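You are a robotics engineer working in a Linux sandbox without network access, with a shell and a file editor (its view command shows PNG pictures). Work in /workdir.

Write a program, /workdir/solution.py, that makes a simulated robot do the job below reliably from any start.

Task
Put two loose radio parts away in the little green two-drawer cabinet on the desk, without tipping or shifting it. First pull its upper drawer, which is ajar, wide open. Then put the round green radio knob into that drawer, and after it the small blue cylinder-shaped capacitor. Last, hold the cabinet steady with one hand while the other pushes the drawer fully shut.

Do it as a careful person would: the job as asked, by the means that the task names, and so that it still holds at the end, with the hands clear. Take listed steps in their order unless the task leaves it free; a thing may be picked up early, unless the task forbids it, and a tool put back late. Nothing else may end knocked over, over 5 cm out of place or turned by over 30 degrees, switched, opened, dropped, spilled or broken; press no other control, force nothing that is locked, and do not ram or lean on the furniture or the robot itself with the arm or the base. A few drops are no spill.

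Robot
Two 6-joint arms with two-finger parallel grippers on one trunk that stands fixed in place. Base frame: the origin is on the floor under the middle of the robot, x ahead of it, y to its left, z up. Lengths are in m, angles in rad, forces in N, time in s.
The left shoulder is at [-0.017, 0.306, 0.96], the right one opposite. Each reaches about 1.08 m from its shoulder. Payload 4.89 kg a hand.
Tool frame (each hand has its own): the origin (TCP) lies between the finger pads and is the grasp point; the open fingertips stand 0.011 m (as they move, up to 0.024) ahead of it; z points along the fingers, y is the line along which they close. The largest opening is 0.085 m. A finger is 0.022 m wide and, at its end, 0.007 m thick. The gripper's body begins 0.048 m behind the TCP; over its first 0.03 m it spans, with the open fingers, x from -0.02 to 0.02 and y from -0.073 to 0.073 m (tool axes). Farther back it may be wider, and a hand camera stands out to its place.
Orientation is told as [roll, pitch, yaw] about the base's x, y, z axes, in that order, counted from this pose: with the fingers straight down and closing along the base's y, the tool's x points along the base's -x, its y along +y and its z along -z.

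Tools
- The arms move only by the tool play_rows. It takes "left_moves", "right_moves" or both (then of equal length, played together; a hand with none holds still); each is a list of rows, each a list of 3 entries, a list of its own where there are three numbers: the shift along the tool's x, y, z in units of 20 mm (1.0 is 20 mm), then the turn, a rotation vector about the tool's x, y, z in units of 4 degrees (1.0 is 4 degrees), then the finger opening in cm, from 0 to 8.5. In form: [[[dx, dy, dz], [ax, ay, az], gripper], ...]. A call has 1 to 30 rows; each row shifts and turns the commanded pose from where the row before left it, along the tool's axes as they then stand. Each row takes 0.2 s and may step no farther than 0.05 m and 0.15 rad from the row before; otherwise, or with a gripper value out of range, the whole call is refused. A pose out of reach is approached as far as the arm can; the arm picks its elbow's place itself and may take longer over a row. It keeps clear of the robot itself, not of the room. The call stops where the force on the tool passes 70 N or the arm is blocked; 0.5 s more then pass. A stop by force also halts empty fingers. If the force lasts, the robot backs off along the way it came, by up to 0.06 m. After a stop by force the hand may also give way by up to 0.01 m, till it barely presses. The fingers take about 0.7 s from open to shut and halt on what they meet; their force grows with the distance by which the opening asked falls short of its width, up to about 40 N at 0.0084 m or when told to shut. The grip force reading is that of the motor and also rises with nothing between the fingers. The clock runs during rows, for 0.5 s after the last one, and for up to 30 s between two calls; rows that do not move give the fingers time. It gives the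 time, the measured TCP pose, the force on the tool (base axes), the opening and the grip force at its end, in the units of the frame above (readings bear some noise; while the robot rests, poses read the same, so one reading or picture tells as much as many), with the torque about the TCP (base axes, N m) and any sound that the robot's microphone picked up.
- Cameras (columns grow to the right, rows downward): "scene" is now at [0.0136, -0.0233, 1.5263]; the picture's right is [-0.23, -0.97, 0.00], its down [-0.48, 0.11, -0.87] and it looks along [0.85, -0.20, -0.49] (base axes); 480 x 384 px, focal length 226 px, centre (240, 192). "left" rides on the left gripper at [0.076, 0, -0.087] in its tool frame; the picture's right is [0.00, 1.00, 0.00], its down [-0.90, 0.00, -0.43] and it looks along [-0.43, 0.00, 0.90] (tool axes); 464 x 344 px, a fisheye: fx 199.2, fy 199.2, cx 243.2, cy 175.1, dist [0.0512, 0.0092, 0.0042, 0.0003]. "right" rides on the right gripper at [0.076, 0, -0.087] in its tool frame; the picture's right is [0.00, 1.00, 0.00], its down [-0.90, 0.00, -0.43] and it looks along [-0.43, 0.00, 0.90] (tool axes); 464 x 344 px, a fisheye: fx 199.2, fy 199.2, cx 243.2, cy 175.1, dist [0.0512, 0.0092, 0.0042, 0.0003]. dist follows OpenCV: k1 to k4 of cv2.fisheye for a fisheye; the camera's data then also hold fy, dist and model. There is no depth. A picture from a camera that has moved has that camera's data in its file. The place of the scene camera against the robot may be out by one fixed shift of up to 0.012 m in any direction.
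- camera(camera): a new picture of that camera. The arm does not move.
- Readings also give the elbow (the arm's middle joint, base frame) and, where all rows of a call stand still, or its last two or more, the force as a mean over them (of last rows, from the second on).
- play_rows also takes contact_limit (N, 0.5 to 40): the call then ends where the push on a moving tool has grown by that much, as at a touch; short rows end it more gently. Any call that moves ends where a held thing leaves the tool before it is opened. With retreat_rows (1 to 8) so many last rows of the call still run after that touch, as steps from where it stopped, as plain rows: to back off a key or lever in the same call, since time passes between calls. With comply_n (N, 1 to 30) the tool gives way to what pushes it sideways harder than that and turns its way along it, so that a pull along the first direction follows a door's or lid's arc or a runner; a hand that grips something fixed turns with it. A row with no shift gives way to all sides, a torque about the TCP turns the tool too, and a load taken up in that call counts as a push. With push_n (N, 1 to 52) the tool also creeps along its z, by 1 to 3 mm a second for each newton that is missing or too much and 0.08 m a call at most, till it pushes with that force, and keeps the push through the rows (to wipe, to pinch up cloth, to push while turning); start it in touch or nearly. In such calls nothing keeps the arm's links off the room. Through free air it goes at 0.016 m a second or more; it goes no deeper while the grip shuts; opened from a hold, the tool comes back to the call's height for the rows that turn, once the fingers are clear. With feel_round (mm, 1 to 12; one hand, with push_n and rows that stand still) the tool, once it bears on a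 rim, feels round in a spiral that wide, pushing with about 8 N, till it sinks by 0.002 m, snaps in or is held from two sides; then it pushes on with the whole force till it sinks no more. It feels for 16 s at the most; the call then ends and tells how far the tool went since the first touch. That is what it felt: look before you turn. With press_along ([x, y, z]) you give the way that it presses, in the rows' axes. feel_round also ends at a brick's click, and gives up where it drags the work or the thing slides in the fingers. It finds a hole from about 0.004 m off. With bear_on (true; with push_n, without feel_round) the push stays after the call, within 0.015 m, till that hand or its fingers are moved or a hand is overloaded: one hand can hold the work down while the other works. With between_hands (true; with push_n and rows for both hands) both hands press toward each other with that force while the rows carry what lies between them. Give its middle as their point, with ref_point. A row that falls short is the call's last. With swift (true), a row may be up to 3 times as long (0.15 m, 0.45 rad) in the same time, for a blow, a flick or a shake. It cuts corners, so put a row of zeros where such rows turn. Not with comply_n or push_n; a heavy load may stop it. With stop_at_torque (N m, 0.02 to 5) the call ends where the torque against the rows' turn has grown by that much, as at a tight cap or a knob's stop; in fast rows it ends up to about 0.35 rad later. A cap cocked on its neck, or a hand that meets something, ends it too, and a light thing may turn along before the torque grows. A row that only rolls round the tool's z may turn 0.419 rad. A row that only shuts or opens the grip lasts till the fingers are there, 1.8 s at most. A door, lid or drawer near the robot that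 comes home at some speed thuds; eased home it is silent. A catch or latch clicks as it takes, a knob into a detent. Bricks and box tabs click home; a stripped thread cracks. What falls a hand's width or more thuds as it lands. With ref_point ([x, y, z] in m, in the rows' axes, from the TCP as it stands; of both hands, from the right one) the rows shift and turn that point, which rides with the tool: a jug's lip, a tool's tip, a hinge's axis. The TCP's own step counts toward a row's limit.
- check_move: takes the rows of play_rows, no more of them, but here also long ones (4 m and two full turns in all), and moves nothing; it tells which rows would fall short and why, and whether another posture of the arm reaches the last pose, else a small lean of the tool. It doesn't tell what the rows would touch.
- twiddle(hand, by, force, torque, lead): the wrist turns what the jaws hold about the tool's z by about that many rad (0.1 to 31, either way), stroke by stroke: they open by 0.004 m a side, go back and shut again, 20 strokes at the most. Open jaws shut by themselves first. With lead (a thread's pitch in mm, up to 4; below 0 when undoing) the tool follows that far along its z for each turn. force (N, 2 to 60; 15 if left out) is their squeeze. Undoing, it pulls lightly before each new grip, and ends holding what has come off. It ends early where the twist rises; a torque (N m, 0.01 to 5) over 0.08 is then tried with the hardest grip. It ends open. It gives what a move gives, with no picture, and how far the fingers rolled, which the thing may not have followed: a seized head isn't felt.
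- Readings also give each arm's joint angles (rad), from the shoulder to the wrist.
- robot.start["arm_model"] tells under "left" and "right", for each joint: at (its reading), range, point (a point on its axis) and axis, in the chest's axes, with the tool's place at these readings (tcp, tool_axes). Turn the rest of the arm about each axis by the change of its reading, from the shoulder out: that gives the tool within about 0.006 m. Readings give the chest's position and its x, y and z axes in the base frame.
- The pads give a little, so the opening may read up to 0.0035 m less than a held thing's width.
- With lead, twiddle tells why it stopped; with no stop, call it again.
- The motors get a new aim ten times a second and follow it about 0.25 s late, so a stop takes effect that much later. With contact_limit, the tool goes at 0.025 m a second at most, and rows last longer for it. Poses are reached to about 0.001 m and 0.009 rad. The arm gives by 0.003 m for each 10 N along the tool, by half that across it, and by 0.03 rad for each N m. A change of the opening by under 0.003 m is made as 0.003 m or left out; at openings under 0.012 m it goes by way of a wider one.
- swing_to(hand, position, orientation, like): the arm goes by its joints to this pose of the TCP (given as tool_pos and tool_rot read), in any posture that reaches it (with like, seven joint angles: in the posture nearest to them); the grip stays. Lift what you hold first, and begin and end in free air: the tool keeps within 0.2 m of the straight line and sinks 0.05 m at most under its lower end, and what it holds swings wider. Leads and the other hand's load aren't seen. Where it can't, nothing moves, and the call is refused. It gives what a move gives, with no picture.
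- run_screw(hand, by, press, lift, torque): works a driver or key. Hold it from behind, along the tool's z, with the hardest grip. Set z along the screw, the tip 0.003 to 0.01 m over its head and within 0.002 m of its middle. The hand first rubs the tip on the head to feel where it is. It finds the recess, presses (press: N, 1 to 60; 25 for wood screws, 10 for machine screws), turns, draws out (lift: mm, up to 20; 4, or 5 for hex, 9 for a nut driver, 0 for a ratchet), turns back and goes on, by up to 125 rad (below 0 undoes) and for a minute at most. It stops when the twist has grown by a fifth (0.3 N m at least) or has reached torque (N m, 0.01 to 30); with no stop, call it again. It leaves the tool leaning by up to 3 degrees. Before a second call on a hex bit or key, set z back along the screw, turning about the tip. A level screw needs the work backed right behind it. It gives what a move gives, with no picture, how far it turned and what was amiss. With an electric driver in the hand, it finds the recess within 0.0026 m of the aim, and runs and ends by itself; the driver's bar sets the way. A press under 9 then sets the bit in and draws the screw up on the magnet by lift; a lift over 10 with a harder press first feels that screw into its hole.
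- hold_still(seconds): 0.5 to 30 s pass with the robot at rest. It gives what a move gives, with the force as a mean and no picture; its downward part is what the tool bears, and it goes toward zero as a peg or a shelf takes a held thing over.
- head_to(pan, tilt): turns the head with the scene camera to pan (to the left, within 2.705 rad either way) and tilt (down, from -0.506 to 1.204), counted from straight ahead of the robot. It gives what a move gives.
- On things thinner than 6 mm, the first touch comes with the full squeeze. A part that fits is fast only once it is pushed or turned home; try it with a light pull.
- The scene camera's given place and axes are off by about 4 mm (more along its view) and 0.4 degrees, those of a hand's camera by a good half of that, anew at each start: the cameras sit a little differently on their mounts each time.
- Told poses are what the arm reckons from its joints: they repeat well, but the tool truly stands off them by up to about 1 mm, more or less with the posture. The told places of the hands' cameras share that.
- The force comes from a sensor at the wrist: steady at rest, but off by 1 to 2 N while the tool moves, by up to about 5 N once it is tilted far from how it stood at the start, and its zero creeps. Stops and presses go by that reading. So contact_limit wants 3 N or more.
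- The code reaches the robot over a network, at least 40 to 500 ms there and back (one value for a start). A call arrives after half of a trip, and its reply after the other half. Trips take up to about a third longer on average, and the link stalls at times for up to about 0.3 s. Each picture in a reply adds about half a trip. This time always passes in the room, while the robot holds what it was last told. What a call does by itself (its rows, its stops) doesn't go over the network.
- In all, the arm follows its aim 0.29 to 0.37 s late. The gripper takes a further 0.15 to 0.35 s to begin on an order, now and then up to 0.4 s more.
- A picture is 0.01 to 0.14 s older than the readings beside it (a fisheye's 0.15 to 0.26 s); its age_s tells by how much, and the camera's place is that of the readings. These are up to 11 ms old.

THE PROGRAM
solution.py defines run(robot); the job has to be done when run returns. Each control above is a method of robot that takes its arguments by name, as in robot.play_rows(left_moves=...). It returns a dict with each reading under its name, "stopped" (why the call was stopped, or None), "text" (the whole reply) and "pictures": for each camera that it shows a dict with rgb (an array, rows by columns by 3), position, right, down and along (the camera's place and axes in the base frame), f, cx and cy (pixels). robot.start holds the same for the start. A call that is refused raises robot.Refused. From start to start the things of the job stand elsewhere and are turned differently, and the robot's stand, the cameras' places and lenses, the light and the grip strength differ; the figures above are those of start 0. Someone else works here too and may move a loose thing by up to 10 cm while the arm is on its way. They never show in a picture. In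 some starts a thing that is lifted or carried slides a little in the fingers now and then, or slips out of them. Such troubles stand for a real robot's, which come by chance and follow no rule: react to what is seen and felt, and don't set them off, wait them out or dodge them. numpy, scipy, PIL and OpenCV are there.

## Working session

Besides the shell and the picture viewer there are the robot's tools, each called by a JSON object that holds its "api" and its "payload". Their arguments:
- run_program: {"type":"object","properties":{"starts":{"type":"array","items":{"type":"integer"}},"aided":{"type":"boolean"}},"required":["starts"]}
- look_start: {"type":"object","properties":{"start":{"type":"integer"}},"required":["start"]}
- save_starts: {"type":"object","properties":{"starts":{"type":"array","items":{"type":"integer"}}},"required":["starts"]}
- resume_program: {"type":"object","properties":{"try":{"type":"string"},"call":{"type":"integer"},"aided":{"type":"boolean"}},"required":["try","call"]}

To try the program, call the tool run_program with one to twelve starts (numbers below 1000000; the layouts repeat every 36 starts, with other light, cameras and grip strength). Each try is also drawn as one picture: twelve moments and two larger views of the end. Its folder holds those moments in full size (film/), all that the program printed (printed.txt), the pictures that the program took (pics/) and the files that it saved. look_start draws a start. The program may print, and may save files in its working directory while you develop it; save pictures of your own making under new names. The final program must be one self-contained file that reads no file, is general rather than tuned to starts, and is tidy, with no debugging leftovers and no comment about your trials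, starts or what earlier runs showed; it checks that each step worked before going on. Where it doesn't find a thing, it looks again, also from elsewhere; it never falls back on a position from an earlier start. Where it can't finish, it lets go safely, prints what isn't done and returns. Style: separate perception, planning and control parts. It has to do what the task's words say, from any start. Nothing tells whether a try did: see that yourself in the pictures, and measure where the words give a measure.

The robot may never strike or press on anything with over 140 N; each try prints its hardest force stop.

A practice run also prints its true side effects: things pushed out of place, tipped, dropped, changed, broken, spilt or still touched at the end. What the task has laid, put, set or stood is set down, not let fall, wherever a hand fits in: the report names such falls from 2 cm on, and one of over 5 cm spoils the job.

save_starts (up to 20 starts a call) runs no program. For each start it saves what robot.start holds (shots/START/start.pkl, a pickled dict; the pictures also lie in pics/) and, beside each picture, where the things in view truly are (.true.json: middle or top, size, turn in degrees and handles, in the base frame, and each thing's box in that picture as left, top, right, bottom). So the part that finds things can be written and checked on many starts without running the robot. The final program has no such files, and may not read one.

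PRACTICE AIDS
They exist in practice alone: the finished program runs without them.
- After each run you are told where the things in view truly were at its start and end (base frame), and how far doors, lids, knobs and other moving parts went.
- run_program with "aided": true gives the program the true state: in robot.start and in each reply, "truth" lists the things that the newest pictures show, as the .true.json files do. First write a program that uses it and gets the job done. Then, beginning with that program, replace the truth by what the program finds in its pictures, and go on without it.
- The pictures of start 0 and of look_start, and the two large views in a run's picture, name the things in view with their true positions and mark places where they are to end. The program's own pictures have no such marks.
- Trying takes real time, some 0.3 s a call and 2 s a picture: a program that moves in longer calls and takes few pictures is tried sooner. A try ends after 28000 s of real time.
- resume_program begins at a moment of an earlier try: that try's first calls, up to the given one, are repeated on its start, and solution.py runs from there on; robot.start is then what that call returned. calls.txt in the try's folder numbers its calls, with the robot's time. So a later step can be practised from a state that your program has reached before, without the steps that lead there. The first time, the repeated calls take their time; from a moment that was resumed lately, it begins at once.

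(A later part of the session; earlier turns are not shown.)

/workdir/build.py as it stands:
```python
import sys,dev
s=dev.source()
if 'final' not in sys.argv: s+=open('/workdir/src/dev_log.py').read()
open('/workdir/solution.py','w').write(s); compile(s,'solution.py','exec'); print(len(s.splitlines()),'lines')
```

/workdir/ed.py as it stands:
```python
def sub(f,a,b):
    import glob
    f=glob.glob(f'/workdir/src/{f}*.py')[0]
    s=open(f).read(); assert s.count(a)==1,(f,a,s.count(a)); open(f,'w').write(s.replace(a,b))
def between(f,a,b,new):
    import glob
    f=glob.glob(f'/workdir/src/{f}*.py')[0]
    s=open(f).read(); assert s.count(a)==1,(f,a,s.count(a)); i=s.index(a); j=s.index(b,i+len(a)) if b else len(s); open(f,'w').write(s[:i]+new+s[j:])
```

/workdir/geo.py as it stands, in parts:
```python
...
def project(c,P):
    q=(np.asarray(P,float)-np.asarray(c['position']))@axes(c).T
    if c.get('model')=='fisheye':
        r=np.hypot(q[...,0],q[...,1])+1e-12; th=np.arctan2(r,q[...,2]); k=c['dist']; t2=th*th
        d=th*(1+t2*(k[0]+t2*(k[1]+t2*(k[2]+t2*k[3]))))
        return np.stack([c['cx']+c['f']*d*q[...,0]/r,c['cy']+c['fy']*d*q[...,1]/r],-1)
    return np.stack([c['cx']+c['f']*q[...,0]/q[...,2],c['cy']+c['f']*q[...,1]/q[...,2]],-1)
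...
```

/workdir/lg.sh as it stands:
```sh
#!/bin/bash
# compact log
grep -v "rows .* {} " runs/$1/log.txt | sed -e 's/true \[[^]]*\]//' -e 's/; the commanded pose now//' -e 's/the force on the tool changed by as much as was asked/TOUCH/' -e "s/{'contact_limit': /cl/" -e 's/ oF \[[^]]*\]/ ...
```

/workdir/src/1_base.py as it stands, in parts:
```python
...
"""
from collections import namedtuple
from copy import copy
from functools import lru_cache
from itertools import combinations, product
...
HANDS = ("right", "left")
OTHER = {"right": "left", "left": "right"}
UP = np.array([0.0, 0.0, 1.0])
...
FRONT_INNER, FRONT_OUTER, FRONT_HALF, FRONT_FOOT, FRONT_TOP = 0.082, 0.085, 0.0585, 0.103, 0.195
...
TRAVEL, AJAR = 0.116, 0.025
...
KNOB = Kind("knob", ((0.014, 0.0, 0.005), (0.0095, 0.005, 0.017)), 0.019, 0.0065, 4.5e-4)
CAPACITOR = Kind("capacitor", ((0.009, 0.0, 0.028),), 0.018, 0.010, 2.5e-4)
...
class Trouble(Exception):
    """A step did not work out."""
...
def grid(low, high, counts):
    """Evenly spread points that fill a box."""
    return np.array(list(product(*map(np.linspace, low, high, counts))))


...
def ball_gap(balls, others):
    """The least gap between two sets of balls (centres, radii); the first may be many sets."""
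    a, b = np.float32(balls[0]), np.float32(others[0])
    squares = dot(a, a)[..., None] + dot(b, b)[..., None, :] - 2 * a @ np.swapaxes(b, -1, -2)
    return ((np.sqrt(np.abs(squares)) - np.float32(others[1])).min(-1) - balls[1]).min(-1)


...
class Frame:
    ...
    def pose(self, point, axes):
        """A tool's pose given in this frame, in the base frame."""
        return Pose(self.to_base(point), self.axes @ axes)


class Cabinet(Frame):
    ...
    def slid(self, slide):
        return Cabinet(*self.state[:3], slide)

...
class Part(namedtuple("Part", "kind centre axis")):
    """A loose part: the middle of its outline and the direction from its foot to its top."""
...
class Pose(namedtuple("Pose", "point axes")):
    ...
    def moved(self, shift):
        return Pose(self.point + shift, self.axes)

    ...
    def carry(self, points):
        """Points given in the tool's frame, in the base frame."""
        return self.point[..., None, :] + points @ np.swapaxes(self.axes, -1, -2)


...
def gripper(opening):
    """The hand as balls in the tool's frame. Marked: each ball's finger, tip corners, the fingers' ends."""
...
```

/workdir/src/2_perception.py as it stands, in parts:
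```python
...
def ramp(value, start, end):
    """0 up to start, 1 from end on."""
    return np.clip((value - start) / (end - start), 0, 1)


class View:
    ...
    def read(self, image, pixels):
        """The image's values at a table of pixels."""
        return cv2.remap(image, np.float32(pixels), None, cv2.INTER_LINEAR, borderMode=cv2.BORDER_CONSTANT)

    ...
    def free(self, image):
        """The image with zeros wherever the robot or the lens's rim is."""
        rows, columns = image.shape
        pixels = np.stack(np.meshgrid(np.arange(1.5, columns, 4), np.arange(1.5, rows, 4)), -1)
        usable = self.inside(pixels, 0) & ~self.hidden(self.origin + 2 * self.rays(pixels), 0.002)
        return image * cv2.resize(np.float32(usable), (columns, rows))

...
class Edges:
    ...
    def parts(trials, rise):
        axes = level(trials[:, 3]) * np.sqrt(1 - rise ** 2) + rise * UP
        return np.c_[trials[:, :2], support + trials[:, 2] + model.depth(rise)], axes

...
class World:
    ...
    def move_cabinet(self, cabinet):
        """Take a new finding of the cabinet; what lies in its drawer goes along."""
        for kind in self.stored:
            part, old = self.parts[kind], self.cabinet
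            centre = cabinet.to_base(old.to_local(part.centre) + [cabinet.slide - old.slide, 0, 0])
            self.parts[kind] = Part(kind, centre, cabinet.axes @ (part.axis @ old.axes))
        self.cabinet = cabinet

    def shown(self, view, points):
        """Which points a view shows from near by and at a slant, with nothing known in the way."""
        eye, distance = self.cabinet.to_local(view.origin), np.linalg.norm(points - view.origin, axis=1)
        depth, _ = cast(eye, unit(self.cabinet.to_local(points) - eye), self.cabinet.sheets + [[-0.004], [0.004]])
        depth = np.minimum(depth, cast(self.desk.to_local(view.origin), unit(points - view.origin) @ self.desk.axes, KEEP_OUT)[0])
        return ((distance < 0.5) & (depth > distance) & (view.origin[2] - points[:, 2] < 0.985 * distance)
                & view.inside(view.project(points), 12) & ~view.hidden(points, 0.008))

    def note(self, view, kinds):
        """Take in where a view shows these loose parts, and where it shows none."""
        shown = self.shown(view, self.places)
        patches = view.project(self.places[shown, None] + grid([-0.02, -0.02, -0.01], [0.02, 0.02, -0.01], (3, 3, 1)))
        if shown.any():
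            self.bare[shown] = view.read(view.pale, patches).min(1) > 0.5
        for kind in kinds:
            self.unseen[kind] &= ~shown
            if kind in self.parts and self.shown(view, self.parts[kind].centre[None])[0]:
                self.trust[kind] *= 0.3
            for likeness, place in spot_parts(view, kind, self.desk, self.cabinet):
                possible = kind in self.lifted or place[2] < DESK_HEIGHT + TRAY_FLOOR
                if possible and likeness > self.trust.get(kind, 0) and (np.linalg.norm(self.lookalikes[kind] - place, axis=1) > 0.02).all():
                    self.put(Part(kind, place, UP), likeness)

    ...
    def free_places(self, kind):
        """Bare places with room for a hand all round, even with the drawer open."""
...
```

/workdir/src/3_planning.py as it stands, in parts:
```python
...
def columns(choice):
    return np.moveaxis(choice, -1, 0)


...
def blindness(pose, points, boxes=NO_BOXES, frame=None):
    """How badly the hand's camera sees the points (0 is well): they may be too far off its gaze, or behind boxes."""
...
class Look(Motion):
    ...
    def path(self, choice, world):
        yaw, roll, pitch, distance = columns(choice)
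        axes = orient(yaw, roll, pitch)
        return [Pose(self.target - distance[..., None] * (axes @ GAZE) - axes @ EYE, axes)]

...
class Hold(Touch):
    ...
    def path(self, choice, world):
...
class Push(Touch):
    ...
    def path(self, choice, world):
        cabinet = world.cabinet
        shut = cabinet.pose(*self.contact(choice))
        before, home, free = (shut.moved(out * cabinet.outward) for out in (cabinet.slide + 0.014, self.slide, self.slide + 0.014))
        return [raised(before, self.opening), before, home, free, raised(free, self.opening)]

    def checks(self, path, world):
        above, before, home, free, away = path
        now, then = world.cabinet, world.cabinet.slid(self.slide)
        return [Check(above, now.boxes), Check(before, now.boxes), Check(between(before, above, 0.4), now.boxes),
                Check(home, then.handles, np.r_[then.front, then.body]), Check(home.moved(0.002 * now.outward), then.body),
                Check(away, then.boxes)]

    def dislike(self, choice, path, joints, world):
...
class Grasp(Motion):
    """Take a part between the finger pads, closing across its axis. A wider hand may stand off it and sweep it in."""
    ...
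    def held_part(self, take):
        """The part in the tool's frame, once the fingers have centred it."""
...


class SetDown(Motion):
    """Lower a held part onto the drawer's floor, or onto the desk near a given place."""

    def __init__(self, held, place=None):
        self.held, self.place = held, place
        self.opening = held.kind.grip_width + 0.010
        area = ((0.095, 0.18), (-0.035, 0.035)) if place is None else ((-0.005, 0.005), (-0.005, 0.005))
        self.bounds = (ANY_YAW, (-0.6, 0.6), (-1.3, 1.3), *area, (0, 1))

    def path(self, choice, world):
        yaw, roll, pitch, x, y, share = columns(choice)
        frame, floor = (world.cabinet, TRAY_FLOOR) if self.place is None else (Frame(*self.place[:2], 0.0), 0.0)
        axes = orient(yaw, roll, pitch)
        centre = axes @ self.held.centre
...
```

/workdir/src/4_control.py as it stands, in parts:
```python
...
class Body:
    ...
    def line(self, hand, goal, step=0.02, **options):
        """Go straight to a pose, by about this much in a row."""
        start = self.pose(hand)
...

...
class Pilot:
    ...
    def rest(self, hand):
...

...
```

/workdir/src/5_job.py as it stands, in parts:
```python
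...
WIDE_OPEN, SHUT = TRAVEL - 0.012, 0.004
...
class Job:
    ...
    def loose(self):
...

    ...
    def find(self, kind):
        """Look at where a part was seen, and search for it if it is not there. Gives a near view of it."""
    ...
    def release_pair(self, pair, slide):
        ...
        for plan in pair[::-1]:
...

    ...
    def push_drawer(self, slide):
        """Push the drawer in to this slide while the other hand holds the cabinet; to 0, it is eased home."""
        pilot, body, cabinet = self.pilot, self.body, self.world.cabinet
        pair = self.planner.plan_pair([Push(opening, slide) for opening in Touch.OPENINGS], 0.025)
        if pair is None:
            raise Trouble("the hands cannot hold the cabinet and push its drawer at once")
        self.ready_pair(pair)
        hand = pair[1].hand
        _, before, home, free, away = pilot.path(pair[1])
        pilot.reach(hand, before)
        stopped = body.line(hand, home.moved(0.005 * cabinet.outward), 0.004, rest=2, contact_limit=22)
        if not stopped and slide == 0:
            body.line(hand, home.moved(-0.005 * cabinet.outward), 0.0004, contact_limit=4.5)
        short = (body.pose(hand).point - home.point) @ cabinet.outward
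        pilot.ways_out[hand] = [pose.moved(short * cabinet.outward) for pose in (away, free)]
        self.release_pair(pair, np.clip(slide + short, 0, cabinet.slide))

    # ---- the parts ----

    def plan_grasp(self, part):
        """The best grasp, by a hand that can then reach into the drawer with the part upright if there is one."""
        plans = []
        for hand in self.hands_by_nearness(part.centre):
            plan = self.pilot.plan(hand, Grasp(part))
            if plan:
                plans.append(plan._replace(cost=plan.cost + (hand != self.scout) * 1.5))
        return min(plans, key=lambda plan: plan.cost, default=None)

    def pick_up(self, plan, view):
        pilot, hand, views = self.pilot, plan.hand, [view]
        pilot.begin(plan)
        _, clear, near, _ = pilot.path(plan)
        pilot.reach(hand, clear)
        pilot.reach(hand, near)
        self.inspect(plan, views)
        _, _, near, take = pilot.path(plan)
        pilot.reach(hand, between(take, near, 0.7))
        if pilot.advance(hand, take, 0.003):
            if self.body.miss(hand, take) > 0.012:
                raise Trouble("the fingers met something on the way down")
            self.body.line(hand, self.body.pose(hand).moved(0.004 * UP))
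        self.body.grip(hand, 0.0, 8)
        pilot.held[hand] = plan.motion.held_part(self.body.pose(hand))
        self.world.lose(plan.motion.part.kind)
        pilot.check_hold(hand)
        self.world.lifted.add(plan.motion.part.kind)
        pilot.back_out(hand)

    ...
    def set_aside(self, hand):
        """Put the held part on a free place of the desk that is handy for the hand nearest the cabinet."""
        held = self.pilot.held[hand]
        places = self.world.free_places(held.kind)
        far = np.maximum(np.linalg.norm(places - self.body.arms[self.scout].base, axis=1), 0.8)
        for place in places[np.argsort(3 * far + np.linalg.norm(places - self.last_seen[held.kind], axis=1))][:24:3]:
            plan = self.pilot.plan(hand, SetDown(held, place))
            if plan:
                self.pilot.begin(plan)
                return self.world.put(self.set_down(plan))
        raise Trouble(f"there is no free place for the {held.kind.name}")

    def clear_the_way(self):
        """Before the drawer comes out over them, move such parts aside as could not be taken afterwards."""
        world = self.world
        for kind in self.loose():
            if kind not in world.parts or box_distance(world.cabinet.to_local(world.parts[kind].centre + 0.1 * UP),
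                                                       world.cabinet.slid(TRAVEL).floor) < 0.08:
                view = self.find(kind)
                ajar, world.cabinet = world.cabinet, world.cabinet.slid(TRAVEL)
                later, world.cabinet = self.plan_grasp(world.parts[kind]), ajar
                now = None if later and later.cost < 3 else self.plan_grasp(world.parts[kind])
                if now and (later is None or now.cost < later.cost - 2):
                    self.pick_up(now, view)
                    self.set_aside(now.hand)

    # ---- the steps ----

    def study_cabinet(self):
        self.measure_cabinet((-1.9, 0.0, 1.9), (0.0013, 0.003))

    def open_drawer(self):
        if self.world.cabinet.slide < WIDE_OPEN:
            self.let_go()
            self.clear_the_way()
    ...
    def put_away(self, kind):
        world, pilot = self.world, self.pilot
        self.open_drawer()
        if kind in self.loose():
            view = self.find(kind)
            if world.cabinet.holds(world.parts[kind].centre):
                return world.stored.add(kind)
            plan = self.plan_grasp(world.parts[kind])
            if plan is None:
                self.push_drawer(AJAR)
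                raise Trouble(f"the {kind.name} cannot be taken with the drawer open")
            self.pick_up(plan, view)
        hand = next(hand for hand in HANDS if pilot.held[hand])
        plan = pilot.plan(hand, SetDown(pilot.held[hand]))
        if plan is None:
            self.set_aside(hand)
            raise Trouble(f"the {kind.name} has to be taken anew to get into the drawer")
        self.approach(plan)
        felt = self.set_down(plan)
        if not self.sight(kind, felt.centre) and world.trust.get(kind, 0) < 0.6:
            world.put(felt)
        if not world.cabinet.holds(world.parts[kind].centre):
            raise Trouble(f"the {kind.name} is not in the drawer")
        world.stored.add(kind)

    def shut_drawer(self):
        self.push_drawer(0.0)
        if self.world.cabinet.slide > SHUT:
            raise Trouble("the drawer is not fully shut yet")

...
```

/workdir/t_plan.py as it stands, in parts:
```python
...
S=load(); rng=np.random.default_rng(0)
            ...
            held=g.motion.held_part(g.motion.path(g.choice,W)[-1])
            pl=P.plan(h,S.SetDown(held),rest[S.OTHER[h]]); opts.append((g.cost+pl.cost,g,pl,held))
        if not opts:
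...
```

```bash
cd /workdir; for r in 009_start0 009_start4 010_start1 010_start13 010_start15 010_start29; do echo == $r; awk '/>> push_drawer/{f=1} f' runs/$r/log.txt | grep -v "picture" | grep "contact_limit': \(22\|4.5\)\|fit_cab 2\|push_n" | cut -c1-210; done
```

```text
== 009_start0
 618.3      rows right 10 {'push_n': 14.0, 'bear_on': True} [0.8796, -0.3345, 0.9588] F [-2.66, -1.13, 12.56] oF [-0.3, 0.1, -1.6] w 0.0  
 624.9      rows left 25 {'contact_limit': 22} [0.7364, -0.3953, 0.9319] F [-3.0, -1.4, -1.2] oF [-2.8, -0.9, 14.0] w 0.0  
 657.7    fit_cab 2 0.82 err [ 0.1 -0.4  0.4  1.4] true [ 0.864  -0.354  -2.7021  0.0304]
 686.3      rows left 10 {'push_n': 14.0, 'bear_on': True} [0.8354, -0.3189, 0.9536] F [-2.89, 1.31, 12.39] oF [-0.7, 0.3, 1.2] w 0.0  
 694.9      rows right 30 {'contact_limit': 22} [0.6796, -0.4657, 0.9313] F [1.7, 2.4, 2.0] oF [-3.2, 1.1, 13.9] w 0.0457  
 701.8      rows right 3 {'contact_limit': 22} [0.6773, -0.4669, 0.9318] F [1.92, 1.4, 0.44] oF [-3.2, 0.9, 13.7] w 0.0457  
 727.0    fit_cab 2 0.87 err [-0.3 -0.3  0.5  1.2] true [ 0.864  -0.354  -2.7034  0.1114]
1002.6    fit_cab 2 0.88 err [-0.2 -0.4  0.5  1.1] true [ 0.864  -0.354  -2.7034  0.1114]
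== 009_start4
 600.8      rows right 10 {'push_n': 14.0, 'bear_on': True} [0.722, -0.4164, 0.9593] F [-2.6, -0.1, 12.61] oF [-1.4, -0.8, 0.0] w 0.0  
 607.8      rows left 30 {'contact_limit': 22} [0.6117, -0.3624, 0.933] F [-4.4, 2.5, 1.7] oF [-2.1, 0.0, 13.3] w 0.0  
 646.1    fit_cab 2 0.91 err [ 0.4  0.5  0.4 -0.3] true [ 0.717  -0.41    2.7613  0.    ]
== 010_start1
 318.3      rows right 10 {'push_n': 22.0, 'bear_on': True} [0.7333, -0.3295, 0.9588] F [-4.35, -1.01, 19.54] oF [0.2, 0.1, 0.2] w 0.0  
 326.1      rows left 30 {'contact_limit': 22} [0.7768, -0.2234, 0.9322] F [2.6, 2.2, -1.3] oF [-5.0, -1.3, 22.6] w 0.0  
 332.9      rows left 3 {'contact_limit': 22} [0.7755, -0.2276, 0.9324] F [3.47, 2.4, -0.34] oF [-4.8, -1.8, 22.5] w 0.0  
 334.2      rows left 28 {'contact_limit': 4.5} [0.7721, -0.2342, 0.9327] F [1.9, 1.0, -0.7] oF [-4.7, -0.3, 22.6] w 0.0 stopped in row 26 (left hand): the force on the tool changed by as much as was asked; the
 360.1    fit_cab 2 0.96 err [ 0.3 -0.3 -0.1 -0.4] true [ 0.734  -0.334   1.2441  0.    ]
== 010_start13
 288.6      rows right 10 {'push_n': 22.0, 'bear_on': True} [0.8004, -0.3319, 0.9599] F [-3.45, 0.27, 19.29] oF [2.3, -1.2, -1.2] w 0.0  
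 295.4      rows left 30 {'contact_limit': 22} [0.7216, -0.2529, 0.9258] F [-0.9, 2.4, -1.1] oF [-3.1, 0.3, 21.2] w 0.0  
 302.2      rows left 2 {'contact_limit': 22} [0.7216, -0.2529, 0.9258] F [-0.77, 1.95, -1.3] oF [-2.9, 0.2, 21.2] w 0.0  
 303.4      rows left 27 {'contact_limit': 4.5} [0.727, -0.2568, 0.9257] F [-0.7, 1.0, -1.9] oF [-3.3, -0.1, 21.5] w 0.0 stopped in row 21 (left hand): the force on the tool changed by as much as was asked; the
 333.1    fit_cab 2 0.92 err [-0.4  0.6  0.1 -1.1] true [ 0.806  -0.334   2.5509  0.    ]
== 010_start15
 390.9      rows left 10 {'push_n': 22.0, 'bear_on': True} [0.6901, -0.3848, 0.9574] F [-1.54, 0.53, 17.51] oF [-0.2, -0.5, 0.0] w 0.0  
 398.8      rows right 30 {'contact_limit': 22} [0.8455, -0.3461, 0.9316] F [4.3, 2.0, 0.1] oF [-2.2, 1.0, 21.8] w 0.0  
 405.6      rows right 3 {'contact_limit': 22} [0.8419, -0.3477, 0.9323] F [4.23, 1.9, -1.01] oF [-2.1, 0.8, 21.5] w 0.0  
 407.0      rows right 30 {'contact_limit': 4.5} [0.8359, -0.3516, 0.932] F [1.5, 0.9, -0.1] oF [-1.8, 0.9, 21.7] w 0.0 stopped in row 24 (right hand): the force on the tool changed by as much as was asked; the
 439.0    fit_cab 2 0.86 err [ 0.8  0.7 -0.4 -0.3] true [ 0.752 -0.398  0.539  0.   ]
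== 010_start29
 421.9      rows right 10 {'push_n': 22.0, 'bear_on': True} [0.837, -0.3845, 0.9591] F [-6.95, -0.34, 19.34] oF [1.1, 2.3, -0.8] w 0.0  
 432.4      rows left 30 {'contact_limit': 22} [0.8645, -0.2699, 0.9249] F [4.9, 5.0, -0.4] oF [-4.7, -2.4, 21.7] w 0.0  
 439.5      rows left 3 {'contact_limit': 22} [0.863, -0.2728, 0.9251] F [4.68, 5.34, -0.61] oF [-5.3, 0.1, 22.6] w 0.0  
 441.2      rows left 30 {'contact_limit': 4.5} [0.8578, -0.2818, 0.9252] F [3.8, 3.7, -1.5] oF [-3.7, -1.7, 21.2] w 0.0 stopped in row 30 (left hand): the force on the tool changed by as much as was asked; the
 473.4    fit_cab 2 0.92 err [ 1.8 -0.2  0.  -1.1] true [ 0.833  -0.388   1.0833  0.    ]
```

```bash
cd /workdir; ./lg.sh 010_start6 | grep -v "picture\|fit_cab 1" | head -150 | cut -c1-150
```

```text
   0.0 desk [0.7959 0.0253 0.735 ] 0.7809998540245033
   0.0 >> measure_cabinet (real 1)
   0.0    plan left Look c0.1 m2.42 [-2.347  0.273  0.352  0.28 ]
   7.6    plan left Look c0.4 m2.23 [-0.235 -0.121 -0.34   0.28 ]
  14.6    plan left Look c0.1 m2.54 [ 1.786 -0.18   0.361  0.28 ]
  20.7    fit_cab 3 0.87 err [ 1.3  0.6 -0.  -1.3]  [ 1.7 -1.7 -4.3 -1.8 -0.  -0.1]
  20.7    put 0.68 knob [1.0386 0.1996 0.7435] up err [-2.4 -1.4  0.5] tilt 0
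  20.7    put 0.47 capacitor [0.8343 0.1941 0.749 ] up err [ 0.3 -3.9 -6. ] tilt 0
  20.7    put 0.68 knob [1.0377 0.1984 0.7435] up err [-3.3 -2.6  0.5] tilt 0
  20.7    put 0.57 capacitor [0.8319 0.1945 0.749 ] up err [-2.1 -3.5 -6. ] tilt 0
  20.7    put 0.52 capacitor [0.8355 0.1939 0.749 ] up err [ 1.5 -4.1 -6. ] tilt 0
  20.7 >> pull_drawer (real 45)
  20.7    plan left Hold c0.1 m2.62 [ 3.108 -0.401  0.    -0.025 -0.     0.47 ]
  20.7    plan right Pull c0.4 m1.22 [ 1.552  0.15  -0.157 -0.     0.181  0.006  0.537]
  20.7    plan right Hold c0.1 m2.40 [-2.144 -0.572 -0.001 -0.022 -0.002  0.788]
  20.7    plan left Pull c0.7 m1.28 [ 1.561  0.201 -0.536 -0.009  0.182  0.006  0.418]
  20.7    plan right Pull c1.1 m1.23 [-1.56  -0.238  0.876 -0.035  0.18   0.006  0.9  ]
  20.7    plan left Hold c0.1 m2.56 [-0.165  0.398  0.024 -0.025 -0.     0.679]
  20.7 >> ready_pair (real 51)
  46.3 >> confirm_cabinet (real 92)
  46.3 >> measure_cabinet (real 94)
  46.3    plan left Look c0.3 m2.26 [-1.212  0.395 -0.108  0.28 ]
  58.0    plan left Look c0.4 m2.25 [ 0.724 -0.493 -0.04   0.28 ]
  65.1    fit_cab 2 0.87 err [ 1.9  0.5 -0.1 -0.5] 
  65.1    put 0.71 knob [1.0386 0.1991 0.7435] up err [-2.4 -1.9  0.5] tilt 0
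  65.1    put 0.61 capacitor [0.8329 0.1937 0.749 ] up err [-1.1 -4.3 -6. ] tilt 0
  65.1    put 0.67 knob [1.0391 0.1983 0.7435] up err [-1.9 -2.7  0.5] tilt 0
  65.1    put 0.78 capacitor [0.833  0.1942 0.749 ] up err [-1.  -3.8 -6. ] tilt 0
  65.1 !! confirm_cabinet the cabinet has been moved
  65.1 !! ready_pair the cabinet has been moved
  65.1 !! pull_drawer the cabinet has been moved
  65.1 >> pull_drawer (real 130)
  65.1    plan left Hold c0.1 m2.37 [ 1.736  0.033 -0.626 -0.024 -0.002  0.485]
  65.1    plan right Pull c0.4 m1.30 [ 1.573  0.201 -0.255 -0.     0.182  0.007  0.899]
  65.1    plan right Hold c0.2 m2.31 [ 1.173  0.692 -0.14   0.009 -0.007  0.276]
  65.1    plan left Pull c0.6 m1.36 [ 1.557  0.259 -0.571 -0.     0.182  0.007  0.319]
  65.1    plan right Pull c0.7 m1.20 [ 1.573  0.436 -0.009  0.001  0.181  0.006  0.52 ]
  65.1    plan left Hold c0.2 m2.19 [ 1.116  0.343 -0.527 -0.026 -0.007  0.351]
  65.1 >> ready_pair (real 135)
  86.5 >> confirm_cabinet (real 171)
  86.5 >> hold_cabinet (real 173)
  86.5      rows left 4 cl6.0} [1.0136, 0.0665, 0.9684] F [-1.44, 1.69, -0.55] w 0.0  
  89.1      rows left 15 cl3.5} [1.0136, 0.0657, 0.9611] F [-0.5, 1.7, 0.3] w 0.0 stopped in row 12 (left hand): TOUCH l 
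  92.2      rows left 10 {'push_n': 22.0, 'bear_on': True} [1.0133, 0.0657, 0.9611] F [-3.06, 2.22, 18.24] w 0.0  
  94.9 >> confirm_cabinet (real 189)
  94.9 >> measure_cabinet (real 190)
  94.9    plan left Look c0.4 m2.18 [-1.171  0.461 -0.197  0.28 ]
 106.6    plan left Look c0.3 m2.25 [ 0.724 -0.492 -0.041  0.28 ]
 112.7    fit_cab 2 0.89 err [ 1.7  0.4 -0.2 -0.5] 
 112.7    put 0.76 knob [1.0381 0.1995 0.7435] up err [-2.9 -1.5  0.5] tilt 0
 112.7    put 0.69 knob [1.0389 0.199  0.7435] up err [-2.1 -2.   0.5] tilt 0
 112.7    put 0.75 capacitor [0.8339 0.1938 0.749 ] up err [-0.1 -4.2 -6. ] tilt 0
 124.7 >> hold_cabinet (real 250)
 124.7      rows left 4 cl6.0} [1.0132, 0.0668, 0.9679] F [-1.44, 1.68, -0.45] w 0.0  
 127.0      rows left 14 cl3.5} [1.0139, 0.0666, 0.9612] F [-1.7, 1.7, -0.1] w 0.0 stopped in row 12 (left hand): TOUCH l 
 130.1      rows left 10 {'push_n': 22.0, 'bear_on': True} [1.0132, 0.0664, 0.9611] F [-1.15, 1.81, 18.09] w 0.0  
 132.8      rows right 4 cl6.0} [0.9507, -0.0833, 0.9789] F [-0.06, -0.1, 0.25] w 0.0452  
 135.9      rows right 5 cl6.0} [0.9568, -0.0718, 0.9259] F [0.26, -0.01, 0.03] w 0.0452  
 139.2      rows right 30 cl22} [0.9113, -0.1481, 0.9274] F [2.4, 3.6, 0.8] w 0.046  
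 146.0      rows right 4 cl22} [0.9082, -0.1534, 0.9278] F [2.1, 3.82, 0.17] w 0.0456  
 153.3 >> measure_cabinet (real 312)
 153.3    plan left Look c0.4 m2.19 [-1.203  0.451 -0.195  0.28 ]
 162.4    plan left Look c0.3 m2.24 [ 0.716 -0.505  0.022  0.28 ]
 168.7    fit_cab 2 0.85 err [ 1.5  0.6 -0.2 -0.3] 
 168.7    put 0.73 knob [1.0384 0.1988 0.7435] up err [-2.6 -2.2  0.5] tilt 0
 168.7    put 0.79 capacitor [0.8333 0.194  0.749 ] up err [-0.7 -4.  -6. ] tilt 0
 168.7 >> find knob (real 343)
 168.7 >> sight knob (real 343)
 168.7    plan left Look c0.3 m2.06 [ 0.11   0.025 -0.281  0.352]
 173.1    put 0.89 knob [1.0385 0.1993 0.7435] up err [-2.5 -1.7  0.5] tilt 0
 173.1    plan left Grasp c0.5 m1.90 [-0.335  0.    -0.57   0.     1.     0.209]
 173.1    plan right Grasp c725.5 m-19.49 [-2.912 -0.15   0.993  0.008  0.515  0.22 ]
 173.1 >> pick_up (real 353)
 178.8      rows left 5 cl6.0} [0.9256, 0.2384, 0.9437] F [-1.01, 1.41, -0.33] w 0.0544  
 181.9      rows left 10 cl6.0} [1.0057, 0.2108, 0.81] F [-1.31, 1.55, -1.01] w 0.0544  
 189.3 >> inspect (real 377)
 189.3    fit_part 2 0.88 knob [1.0423 0.2002 0.7435] up err [ 1.3 -0.8  0.5] tilt 0
 189.3    put 1.00 knob [1.0423 0.2002 0.7435] up err [ 1.3 -0.8  0.5] tilt 0
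 189.3      rows left 3 cl6.0} [1.0181, 0.2089, 0.7971] F [-2.04, 1.23, -0.8] w 0.0544  
 191.5      rows left 14 cl6.0} [1.0357, 0.2029, 0.7679] F [-1.16, 1.28, -0.57] w 0.0544  
 205.9    plan left SetDown c9.8 m0.08 [ 1.502 -0.014 -1.3    0.161 -0.016  0.386]
 205.9 >> set_aside (real 414)
 205.9    plan left SetDown c0.1 m2.97 [ 1.186 -0.002 -0.519  0.003 -0.005  0.33 ]
 222.8 >> set_down (real 449)
 222.8      rows left 3 cl6.0} [0.7935, 0.2159, 0.9962] F [0.71, 1.34, 0.8] w 0.0212  
 224.2      rows left 30 cl6.0} [0.8008, 0.2338, 0.879] F [0.5, 0.8, 0.8] w 0.0212  
 230.9      rows left 27 cl6.0} [0.8061, 0.2479, 0.7808] F [0.31, 0.65, 0.6] w 0.0212  
 237.1      rows left 30 cl3.5} [0.8074, 0.2496, 0.7751] F [0.1, 1.1, 1.1] w 0.0212 stopped in row 13 (left hand): TOUCH l 
 249.9    put 1.00 knob [0.8096 0.2551 0.7503] up err [0.6 0.1 0.3] tilt 0
 249.9 >> find knob (real 507)
 249.9 >> sight knob (real 507)
 249.9    plan left Look c0.2 m4.80 [ 0.04  -0.    -0.177  0.334]
 257.6    put 0.94 knob [0.8085 0.2547 0.7435] up err [-0.5 -0.3 -6.5] tilt 0
 257.6    put 0.92 capacitor [0.8332 0.1957 0.749 ] up err [-0.8 -2.3 -6. ] tilt 0
 257.6    plan left Grasp c0.0 m2.77 [-1.11   0.     0.015  0.     1.     0.05 ]
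 257.6    plan right Grasp c0.3 m2.06 [ 0.674 -0.    -0.427  0.     0.974  0.12 ]
 257.6 >> pick_up (real 526)
 264.3      rows left 11 cl6.0} [0.809, 0.2536, 0.8165] F [-0.65, 0.05, 0.59] w 0.0544  
 272.5      rows left 3 cl6.0} [0.8089, 0.254, 0.8154] F [-0.43, -0.03, 1.39] w 0.0544  
 273.8 >> inspect (real 552)
 273.8    fit_part 2 0.86 knob [0.8099 0.2528 0.747 ] up err [ 0.9 -2.2 -3. ] tilt 0
 273.8    put 1.00 knob [0.8099 0.2528 0.747 ] up err [ 0.9 -2.2 -3. ] tilt 0
 273.8      rows left 3 cl6.0} [0.8099, 0.2522, 0.8048] F [-0.11, 0.63, 0.41] w 0.0544  
 275.7      rows left 14 cl6.0} [0.8099, 0.2521, 0.77] F [-0.62, 0.91, 0.97] w 0.0544  
 289.3    plan left SetDown c12.2 m0.12 [ 1.575  0.001 -1.3    0.127 -0.014  0.101]
 289.3 >> set_aside (real 592)
 289.3    plan left SetDown c0.0 m3.79 [-0.965 -0.004  0.016  0.005 -0.005  0.694]
 300.1 >> set_down (real 614)
 300.1      rows left 30 cl6.0} [0.7736, 0.2171, 0.8772] F [-1.0, 0.4, 1.0] w 0.0224  
 306.8      rows left 27 cl6.0} [0.7725, 0.2181, 0.7795] F [-0.36, 0.36, 0.94] w 0.0224  
 313.0      rows left 30 cl3.5} [0.7726, 0.2183, 0.7701] F [-0.8, -0.1, 1.4] w 0.0224 stopped in row 16 (left hand): TOUCH l 
 326.2    put 1.00 knob [0.7724 0.2188 0.7471] up err [ 6.4 -6.2  0.1] tilt 17
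 326.2 >> find knob (real 675)
 326.2 >> sight knob (real 675)
 326.2    plan left Look c0.2 m5.94 [-0.133 -0.    -0.174  0.338]
 329.7    put 0.94 knob [0.7684 0.2225 0.7435] up err [ 2.4 -2.5 -3.5] tilt 17
 329.7    put 0.90 capacitor [0.8334 0.1967 0.749 ] up err [-0.6 -1.3 -6. ] tilt 0
 329.7    plan left Grasp c0.0 m2.72 [ 1.898  0.     0.018 -0.     1.     0.054]
 329.7    plan right Grasp c0.2 m1.85 [ 1.116 -0.    -0.268 -0.     0.879  0.125]
 329.7 >> pick_up (real 685)
 338.1      rows left 11 cl6.0} [0.7682, 0.2237, 0.8212] F [-0.83, 0.41, 0.69] w 0.054  
 346.0      rows left 3 cl6.0} [0.768, 0.2236, 0.8153] F [-0.57, 0.42, 0.96] w 0.054  
 347.4 >> inspect (real 714)
 347.4    fit_part 2 0.88 knob [0.7666 0.2227 0.7496] up err [ 0.6 -2.3  2.6] tilt 17
 347.4    put 1.00 knob [0.7666 0.2227 0.7496] up err [ 0.6 -2.3  2.6] tilt 17
 347.4      rows left 3 cl6.0} [0.7664, 0.2235, 0.8075] F [-0.83, -0.02, 1.06] w 0.054  
 349.2      rows left 14 cl6.0} [0.7662, 0.2227, 0.7727] F [-0.87, 0.16, 0.86] w 0.054  
 362.6    plan left SetDown c12.1 m0.13 [ 1.571 -0.    -1.3    0.127 -0.014  0.402]
 362.6 >> set_aside (real 754)
 362.6    plan left SetDown c0.0 m4.53 [-0.776 -0.002  0.017  0.004 -0.001  0.532]
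 377.8 >> set_down (real 781)
 377.8      rows left 30 cl6.0} [0.7594, 0.1795, 0.8776] F [-1.2, 0.3, 0.3] w 0.0208  
 384.7      rows left 27 cl6.0} [0.7573, 0.1807, 0.7803] F [-0.5, 0.26, 0.87] w 0.0208  
 390.8      rows left 30 cl3.5} [0.7574, 0.1807, 0.7791] F [-0.2, 0.0, 1.6] w 0.0208 stopped in row 5 (left hand): TOUCH li 
 401.8    put 1.00 knob [0.7572 0.1808 0.7558] up err [ 0.2 -0.2  5.8] tilt 0
 401.8 >> find knob (real 837)
 401.8 >> sight knob (real 837)
 401.8    plan left Look c0.2 m6.69 [-0.195  0.    -0.176  0.328]
 404.9    put 0.94 knob [0.7574 0.1809 0.7435] up err [ 0.4 -0.1 -6.5] tilt 0
 404.9    put 0.89 capacitor [0.834  0.1959 0.749 ] up err [ 0.  -2.1 -6. ] tilt 0
 404.9    plan left Grasp c0.0 m3.58 [-0.006 -0.     0.012 -0.     0.974  0.059]
 404.9    plan right Grasp c0.1 m2.70 [ 0.655  0.    -0.156  0.     0.979  0.132]
 404.9 >> pick_up (real 846)
 410.1      rows left 11 cl6.0} [0.7584, 0.1809, 0.8261] F [-0.95, 0.32, 0.86] w 0.0544  
 417.8      rows left 3 cl6.0} [0.7584, 0.1807, 0.8158] F [-0.73, 0.57, 1.11] w 0.0544  
 419.4 >> inspect (real 870)
 419.4    fit_part 2 0.83 knob [0.7605 0.1813 0.7435] up err [ 3.5  0.3 -6.5] tilt 0
 419.4    put 1.00 knob [0.7605 0.1813 0.7435] up err [ 3.5  0.3 -6.5] tilt 0
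 419.4      rows left 3 cl6.0} [0.7607, 0.181, 0.8006] F [-0.81, 0.37, 0.88] w 0.0544  
 421.4      rows left 14 cl6.0} [0.7604, 0.181, 0.7661] F [-0.59, 0.28, 0.57] w 0.0544  
```

```bash
cd /workdir; export OMP_NUM_THREADS=1 OPENBLAS_NUM_THREADS=1
python - <<'E'
from ed import *
sub(1,"from collections import namedtuple\n","from collections import namedtuple\nfrom contextlib import contextmanager\n")
sub(2,'''    def shown(self, view, points):''','''    @contextmanager
    def supposing(self, slide):
        """For planning ahead: take the drawer to be this far out."""
        real = self.cabinet
        self.move_cabinet(real.slid(slide))
        try:
            yield
        finally:
            self.move_cabinet(real)

    def shown(self, view, points):''')
sub(2,'''        patches = view.project(self.places[shown, None] + grid([-0.02, -0.02, -0.01], [0.02, 0.02, -0.01], (3, 3, 1)))
        if shown.any():
            self.bare[shown] = view.read(view.pale, patches).min(1) > 0.5
''','''        patches = view.project(self.places[shown, None] + grid([-0.025, -0.025, -0.01], [0.025, 0.025, -0.01], (9, 9, 1)))
        if shown.any():
            self.bare[shown] = (view.read(view.pale, patches).min(1) > 0.5) & (np.ptp(view.read(view.light, patches), axis=1) < 0.25)
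''')
sub(3,'''    """Lower a held part onto the drawer's floor, or onto the desk near a given place."""

    def __init__(self, held, place=None):
        self.held, self.place = held, place
''','''    """Lower a held part onto the drawer's floor, or onto the desk near a given place. reserved is room to be left free."""

    def __init__(self, held, place=None, reserved=None):
        self.held, self.place, self.reserved = held, place, reserved
''')
sub(3,'''        cabinet = world.cabinet
        x, y = columns(choice)[3:5]
        cost += 300 * np.maximum(x - (FRONT_INNER + cabinet.slide - 0.018), 0) + 0.5 * blindness(path[0], cabinet.landmarks)
        if self.held.kind is KNOB:  # leave the middle free for the capacitor
            cost += 4 * np.exp(-(np.hypot(x - FRONT_INNER - cabinet.slide / 2, y) / 0.016) ** 2)
        return cost
''','''        cabinet = world.cabinet
        cost += 300 * np.maximum(choice[..., 3] - (FRONT_INNER + cabinet.slide - 0.018), 0)
        if self.reserved:
            gap = ball_gap((path[1].carry(self.held.centre[None]), [self.held.bulk]), self.reserved)
            cost += 4 * ramp(gap, 0.014, -0.01) ** 2
        return cost + 0.5 * blindness(path[0], cabinet.landmarks)

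    def room(self, down):
        """The balls that the hand and its part take up at the end."""
        hand = gripper(self.opening)
        return down.carry(np.r_[hand.centres, [self.held.centre]]), np.r_[hand.radii, self.held.bulk]
''')
sub(5,'''        stopped = body.line(hand, home.moved(0.005 * cabinet.outward), 0.004, rest=2, contact_limit=22)
        if not stopped and slide == 0:
            body.line(hand, home.moved(-0.005 * cabinet.outward), 0.0004, contact_limit=4.5)
        short = (body.pose(hand).point - home.point) @ cabinet.outward
        pilot.ways_out[hand] = [pose.moved(short * cabinet.outward) for pose in (away, free)]
        self.release_pair(pair, np.clip(slide + short, 0, cabinet.slide))
''','''        stopped = body.line(hand, home.moved(0.005 * cabinet.outward), 0.004, rest=2, contact_limit=22)
        if not stopped and slide == 0:
            stopped = body.line(hand, home.moved(-0.011 * cabinet.outward), 0.0005, rest=2, contact_limit=4.5)
        short = (body.pose(hand).point - home.point) @ cabinet.outward
        pilot.ways_out[hand] = [pose.moved(max(short, 0) * cabinet.outward) for pose in (away, free)]
        self.release_pair(pair, np.clip(slide + short, 0, max(cabinet.slide, 0)))
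        return bool(stopped) and short < 0.004
''')
sub(5,'''        """Push the drawer in to this slide while the other hand holds the cabinet; to 0, it is eased home."""''',
'''        """Push the drawer in to this slide while the other hand holds the cabinet. Gives whether it was felt to come home."""''')
sub(5,'''        self.push_drawer(0.0)
        if self.world.cabinet.slide > SHUT:
''','''        if not self.push_drawer(0.0) or self.world.cabinet.slide > SHUT:
''')
between(5,'    def plan_grasp(self, part):','    def pick_up(','''    def plan_grasps(self, kind, slide):
        """A grasp for each hand that can take the part with the drawer this far out, the best first."""
        with self.world.supposing(slide):
            grasps = [[Grasp(self.world.parts[kind], opening) for opening in Grasp.OPENINGS] for _ in HANDS]
            plans = [self.pilot.plan(hand, *motions) for hand, motions in zip(HANDS, grasps)]
        return sorted(filter(None, plans), key=lambda plan: plan.cost + 1.5 * (plan.hand != self.scout))

    def plan_last_part(self):
        """Looking ahead: the best way for either hand to stand the capacitor in the open drawer, or None."""
        motion = SetDown(Part(CAPACITOR, 0.02 * UP, -UP))
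        with self.world.supposing(max(self.world.cabinet.slide, WIDE_OPEN)):
            return min(filter(None, (self.pilot.plan(hand, motion) for hand in HANDS)), key=lambda plan: plan.cost, default=None)

    def plan_stowing(self, hand, held):
        """A plan to set a held part down in the drawer; the knob leaves room for the capacitor."""
        last = self.plan_last_part() if held.kind is KNOB else None
        return self.pilot.plan(hand, SetDown(held, reserved=last and last.motion.room(self.pilot.path(last)[1])))

    def leads_to_drawer(self, grasp):
        return self.pilot.plan(grasp.hand, SetDown(grasp.motion.held_part(self.pilot.path(grasp)[-1]))) is not None

''')
sub(5,'''        """Put the held part on a free place of the desk that is handy for the hand nearest the cabinet."""
        held = self.pilot.held[hand]
        places = self.world.free_places(held.kind)
        far = np.maximum(np.linalg.norm(places - self.body.arms[self.scout].base, axis=1), 0.8)
''','''        """Put the held part on a free place of the desk that is handy for the hand that best reaches into the drawer."""
        held, last = self.pilot.held[hand], self.plan_last_part()
        places = self.world.free_places(held.kind)
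        far = np.maximum(np.linalg.norm(places - self.body.arms[last.hand if last else self.scout].base, axis=1), 0.8)
''')
between(5,'    def clear_the_way(self):','    # ---- the steps','''    def clear_the_way(self):
        """Before the drawer comes out, move such parts aside as could hardly be taken afterwards."""
        def later(kind):
            return min((plan.cost for plan in self.plan_grasps(kind, TRAVEL)), default=np.inf)

        for kind in self.loose():
            if kind not in self.world.parts or later(kind) > 3:
                view = self.find(kind)
                plans = self.plan_grasps(kind, self.world.cabinet.slide)
                if plans and later(kind) > max(3, plans[0].cost + 2):
                    self.pick_up(plans[0], view)
                    self.set_aside(plans[0].hand)

''')
sub(5,'''            plan = self.plan_grasp(world.parts[kind])
            if plan is None:
                self.push_drawer(AJAR)
                raise Trouble(f"the {kind.name} cannot be taken with the drawer open")
            self.pick_up(plan, view)
        hand = next(hand for hand in HANDS if pilot.held[hand])
        plan = pilot.plan(hand, SetDown(pilot.held[hand]))
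''','''            plans = self.plan_grasps(kind, world.cabinet.slide)
            if not plans:
                if self.plan_grasps(kind, AJAR):
                    self.push_drawer(AJAR)
                raise Trouble(f"the {kind.name} cannot be taken with the drawer open")
            self.pick_up(next(filter(self.leads_to_drawer, plans[:-1]), plans[-1]), view)
        hand = next(hand for hand in HANDS if pilot.held[hand])
        plan = self.plan_stowing(hand, pilot.held[hand])
''')
s=open('t_plan.py').read()
s=s.replace("            pl=P.plan(h,S.SetDown(held),rest[S.OTHER[h]]);","""            res=None
            if k is S.KNOB:
                last=min((P.plan(x,S.SetDown(S.Part(S.CAPACITOR,.02*S.UP,-S.UP)),rest[S.OTHER[x]]) for x in S.HANDS),key=lambda p:p.cost)
                res=last.motion.room(last.motion.path(last.choice,W)[1])
            pl=P.plan(h,S.SetDown(held,reserved=res),rest[S.OTHER[h]]);""")
open('t_plan.py','w').write(s)
E
python build.py
(timeout 550 python t_plan.py 5 29 1 2 > /tmp/p1.txt 2>&1 &); timeout 550 python t_plan.py 18 16 4 0 > /tmp/p2.txt 2>&1; sleep 30; cat /tmp/p1.txt /tmp/p2.txt
```

```text
1836 lines
5  55s  PULL r c0.0 m3.1  1d  | l c1.1 m1.4 56d   knob r c0.6 m2.2 41d  > r c2.4 m0.6  6d cabH0.6 [0.106 0.001]  capa r c0.0 m4.7  6d  > r c1.5 m0.9 16d cabH0.9 [ 0.147 -0.01 ]  PUSH r c0.0 m2.1  9d  | l c2.9 m1.2 76d 
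29  38s  PULL r c0.0 m3.2  0d  | l c1.4 m1.3 59d   knob r c5.8 m0.9 65d cabH0.9,furnL0.9,joint1.0 > r c6.8 m0.9 24d cabH0.9,furnH0.9 [0.157 0.003]  capa r c0.0 m4.5  2d  > r c3.1 m0.4  5d cabH0.4 [ 0.108 -0.005]  PUSH r c0.0 m2.1  0d  | l c1.2 m1.4 72d 
1  32s  PULL r c0.0 m2.4  0d  | l c0.7 m1.4 33d   knob r c1.2 m1.1 13d  > r c1.1 m1.2 20d  [0.164 0.021]  capa l c0.5 m2.0 34d  > l c0.5 m1.5 19d  [ 0.134 -0.017]  PUSH r c0.1 m2.1 10d  | l c0.3 m1.4 32d 
2  53s  PULL r c0.0 m2.0 11d  | l c0.9 m1.3 47d   knob r c0.7 m1.4 34d  > r c2.4 m0.8 26d cabH0.8 [0.157 0.019]  capa r c0.1 m3.2  4d  > r c0.2 m1.7 10d  [ 0.122 -0.001]  PUSH r c0.2 m1.5  5d  | l c0.6 m1.4 50d 
18  97s  PULL NONE  knob r c0.8 m1.2 27d  > r c4.5 m1.4 11d  [ 0.142 -0.004]  capa r c0.1 m4.3  4d  > r c2.9 m0.4  5d cabH0.4 [ 0.101 -0.005]  PUSH r c0.1 m2.0 14d  | l c8.3 m0.7 62d furnH0.7,reach0.7
16  22s  PULL l c0.1 m2.1 24d  | r c0.5 m1.4 24d   knob r c0.1 m2.2 13d  > r c1.7 m1.3 24d  [0.108 0.017]  capa r c0.2 m1.6 10d  > r c0.2 m1.7  7d  [0.148 0.004]  PUSH l c0.2 m2.3 27d  | r c0.7 m1.4 33d 
4  23s  PULL r c0.0 m2.2 11d  | l c0.5 m1.3 24d   knob r c0.2 m1.8 13d  > r c1.4 m1.3 21d  [ 0.155 -0.022]  capa l c0.1 m2.5  5d  > l c0.4 m1.4 17d  [0.112 0.008]  PUSH r c0.1 m1.9  8d  | l c0.6 m1.2 44d 
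0  46s  PULL r c0.0 m2.3  3d  | l c0.9 m1.4 48d   knob r c0.7 m1.9 42d  > r c1.8 m1.1 16d  [ 0.163 -0.016]  capa r c0.1 m3.3  0d  > r c0.2 m1.6 10d  [ 0.123 -0.004]  PUSH l c0.5 m1.8 56d  | r c0.8 m1.1 31d 
```

```bash
cd /workdir; export OMP_NUM_THREADS=1 OPENBLAS_NUM_THREADS=1
python - <<'E'
from ed import *
sub(3,'''        cost += 300 * np.maximum(choice[..., 3] - (FRONT_INNER + cabinet.slide - 0.018), 0)
        if self.reserved:
            gap = ball_gap((path[1].carry(self.held.centre[None]), [self.held.bulk]), self.reserved)
            cost += 4 * ramp(gap, 0.014, -0.01) ** 2
''','''        x, y = columns(choice)[3:5]
        cost += 300 * np.maximum(x - (FRONT_INNER + cabinet.slide - 0.018), 0)
        if self.reserved:
            gap = ball_gap((path[1].carry(self.held.centre[None]), [self.held.bulk]), self.reserved)
            cost += 100 * np.maximum(0.01 - gap, 0) + 4 * np.exp(-(np.hypot(x - FRONT_INNER - cabinet.slide / 2, y) / 0.018) ** 2)
''')
sub(3,'''    """Lower a held part onto the drawer's floor, or onto the desk near a given place. reserved is room to be left free."""
''','''    """Lower a held part onto the drawer's floor, or onto the desk near a given place.

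    Where room is reserved for another part, it keeps off that room and off the drawer's middle.
    """
''')
E
python build.py
(timeout 550 python t_plan.py 5 29 1 2 > /tmp/p1.txt 2>&1 &); timeout 550 python t_plan.py 18 16 4 0 > /tmp/p2.txt 2>&1; sleep 10; cat /tmp/p1.txt /tmp/p2.txt | sed 's/PULL.*knob/knob/; s/PUSH.*//'
```

```text
1840 lines
5  58s  knob r c0.6 m2.2 41d  > r c2.4 m0.7  4d cabH0.7 [0.101 0.   ]  capa r c0.0 m4.7  6d  > r c0.5 m1.4 13d  [0.156 0.   ]  
29  35s  knob r c4.8 m0.9 65d furnL0.9,cabH0.9,joint1.0 > r c5.7 m1.1 19d  [0.155 0.019]  capa r c0.1 m4.6  0d  > r c1.4 m0.9 22d cabH0.9 [ 0.147 -0.024]  
1  35s  knob r c1.3 m1.0 14d  > r c3.1 m1.1 18d  [ 0.166 -0.007]  capa l c0.4 m2.2 34d  > l c0.9 m1.5 17d  [ 0.117 -0.016]  
2  52s  knob r c0.8 m1.4 36d  > r c2.4 m1.2 19d  [ 0.17  -0.017]  capa r c0.1 m3.2  0d  > r c0.4 m1.4 13d  [0.129 0.016]  
18  79s  knob r c0.8 m1.2 27d  > r c3.9 m1.1 22d  [ 0.157 -0.027]  capa r c0.1 m4.3  4d  > r c1.1 m1.0  6d cabH1.0 [ 0.126 -0.007]  
16  22s  knob r c0.2 m2.2 12d  > r c1.3 m1.1 21d  [ 0.166 -0.021]  capa r c0.3 m1.7 12d  > r c0.2 m1.8  4d  [ 0.13  -0.002]  
4  29s  knob l c0.1 m2.4 16d  > l c1.5 m1.1 20d  [ 0.109 -0.005]  capa r c0.2 m1.6 10d  > r c0.3 m1.7 10d  [ 0.151 -0.001]  
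0  48s  knob r c0.6 m2.0 39d  > r c3.2 m1.2 18d  [0.163 0.02 ]  capa r c0.1 m3.9  4d  > r c0.1 m1.7  8d  [ 0.126 -0.001]  
```

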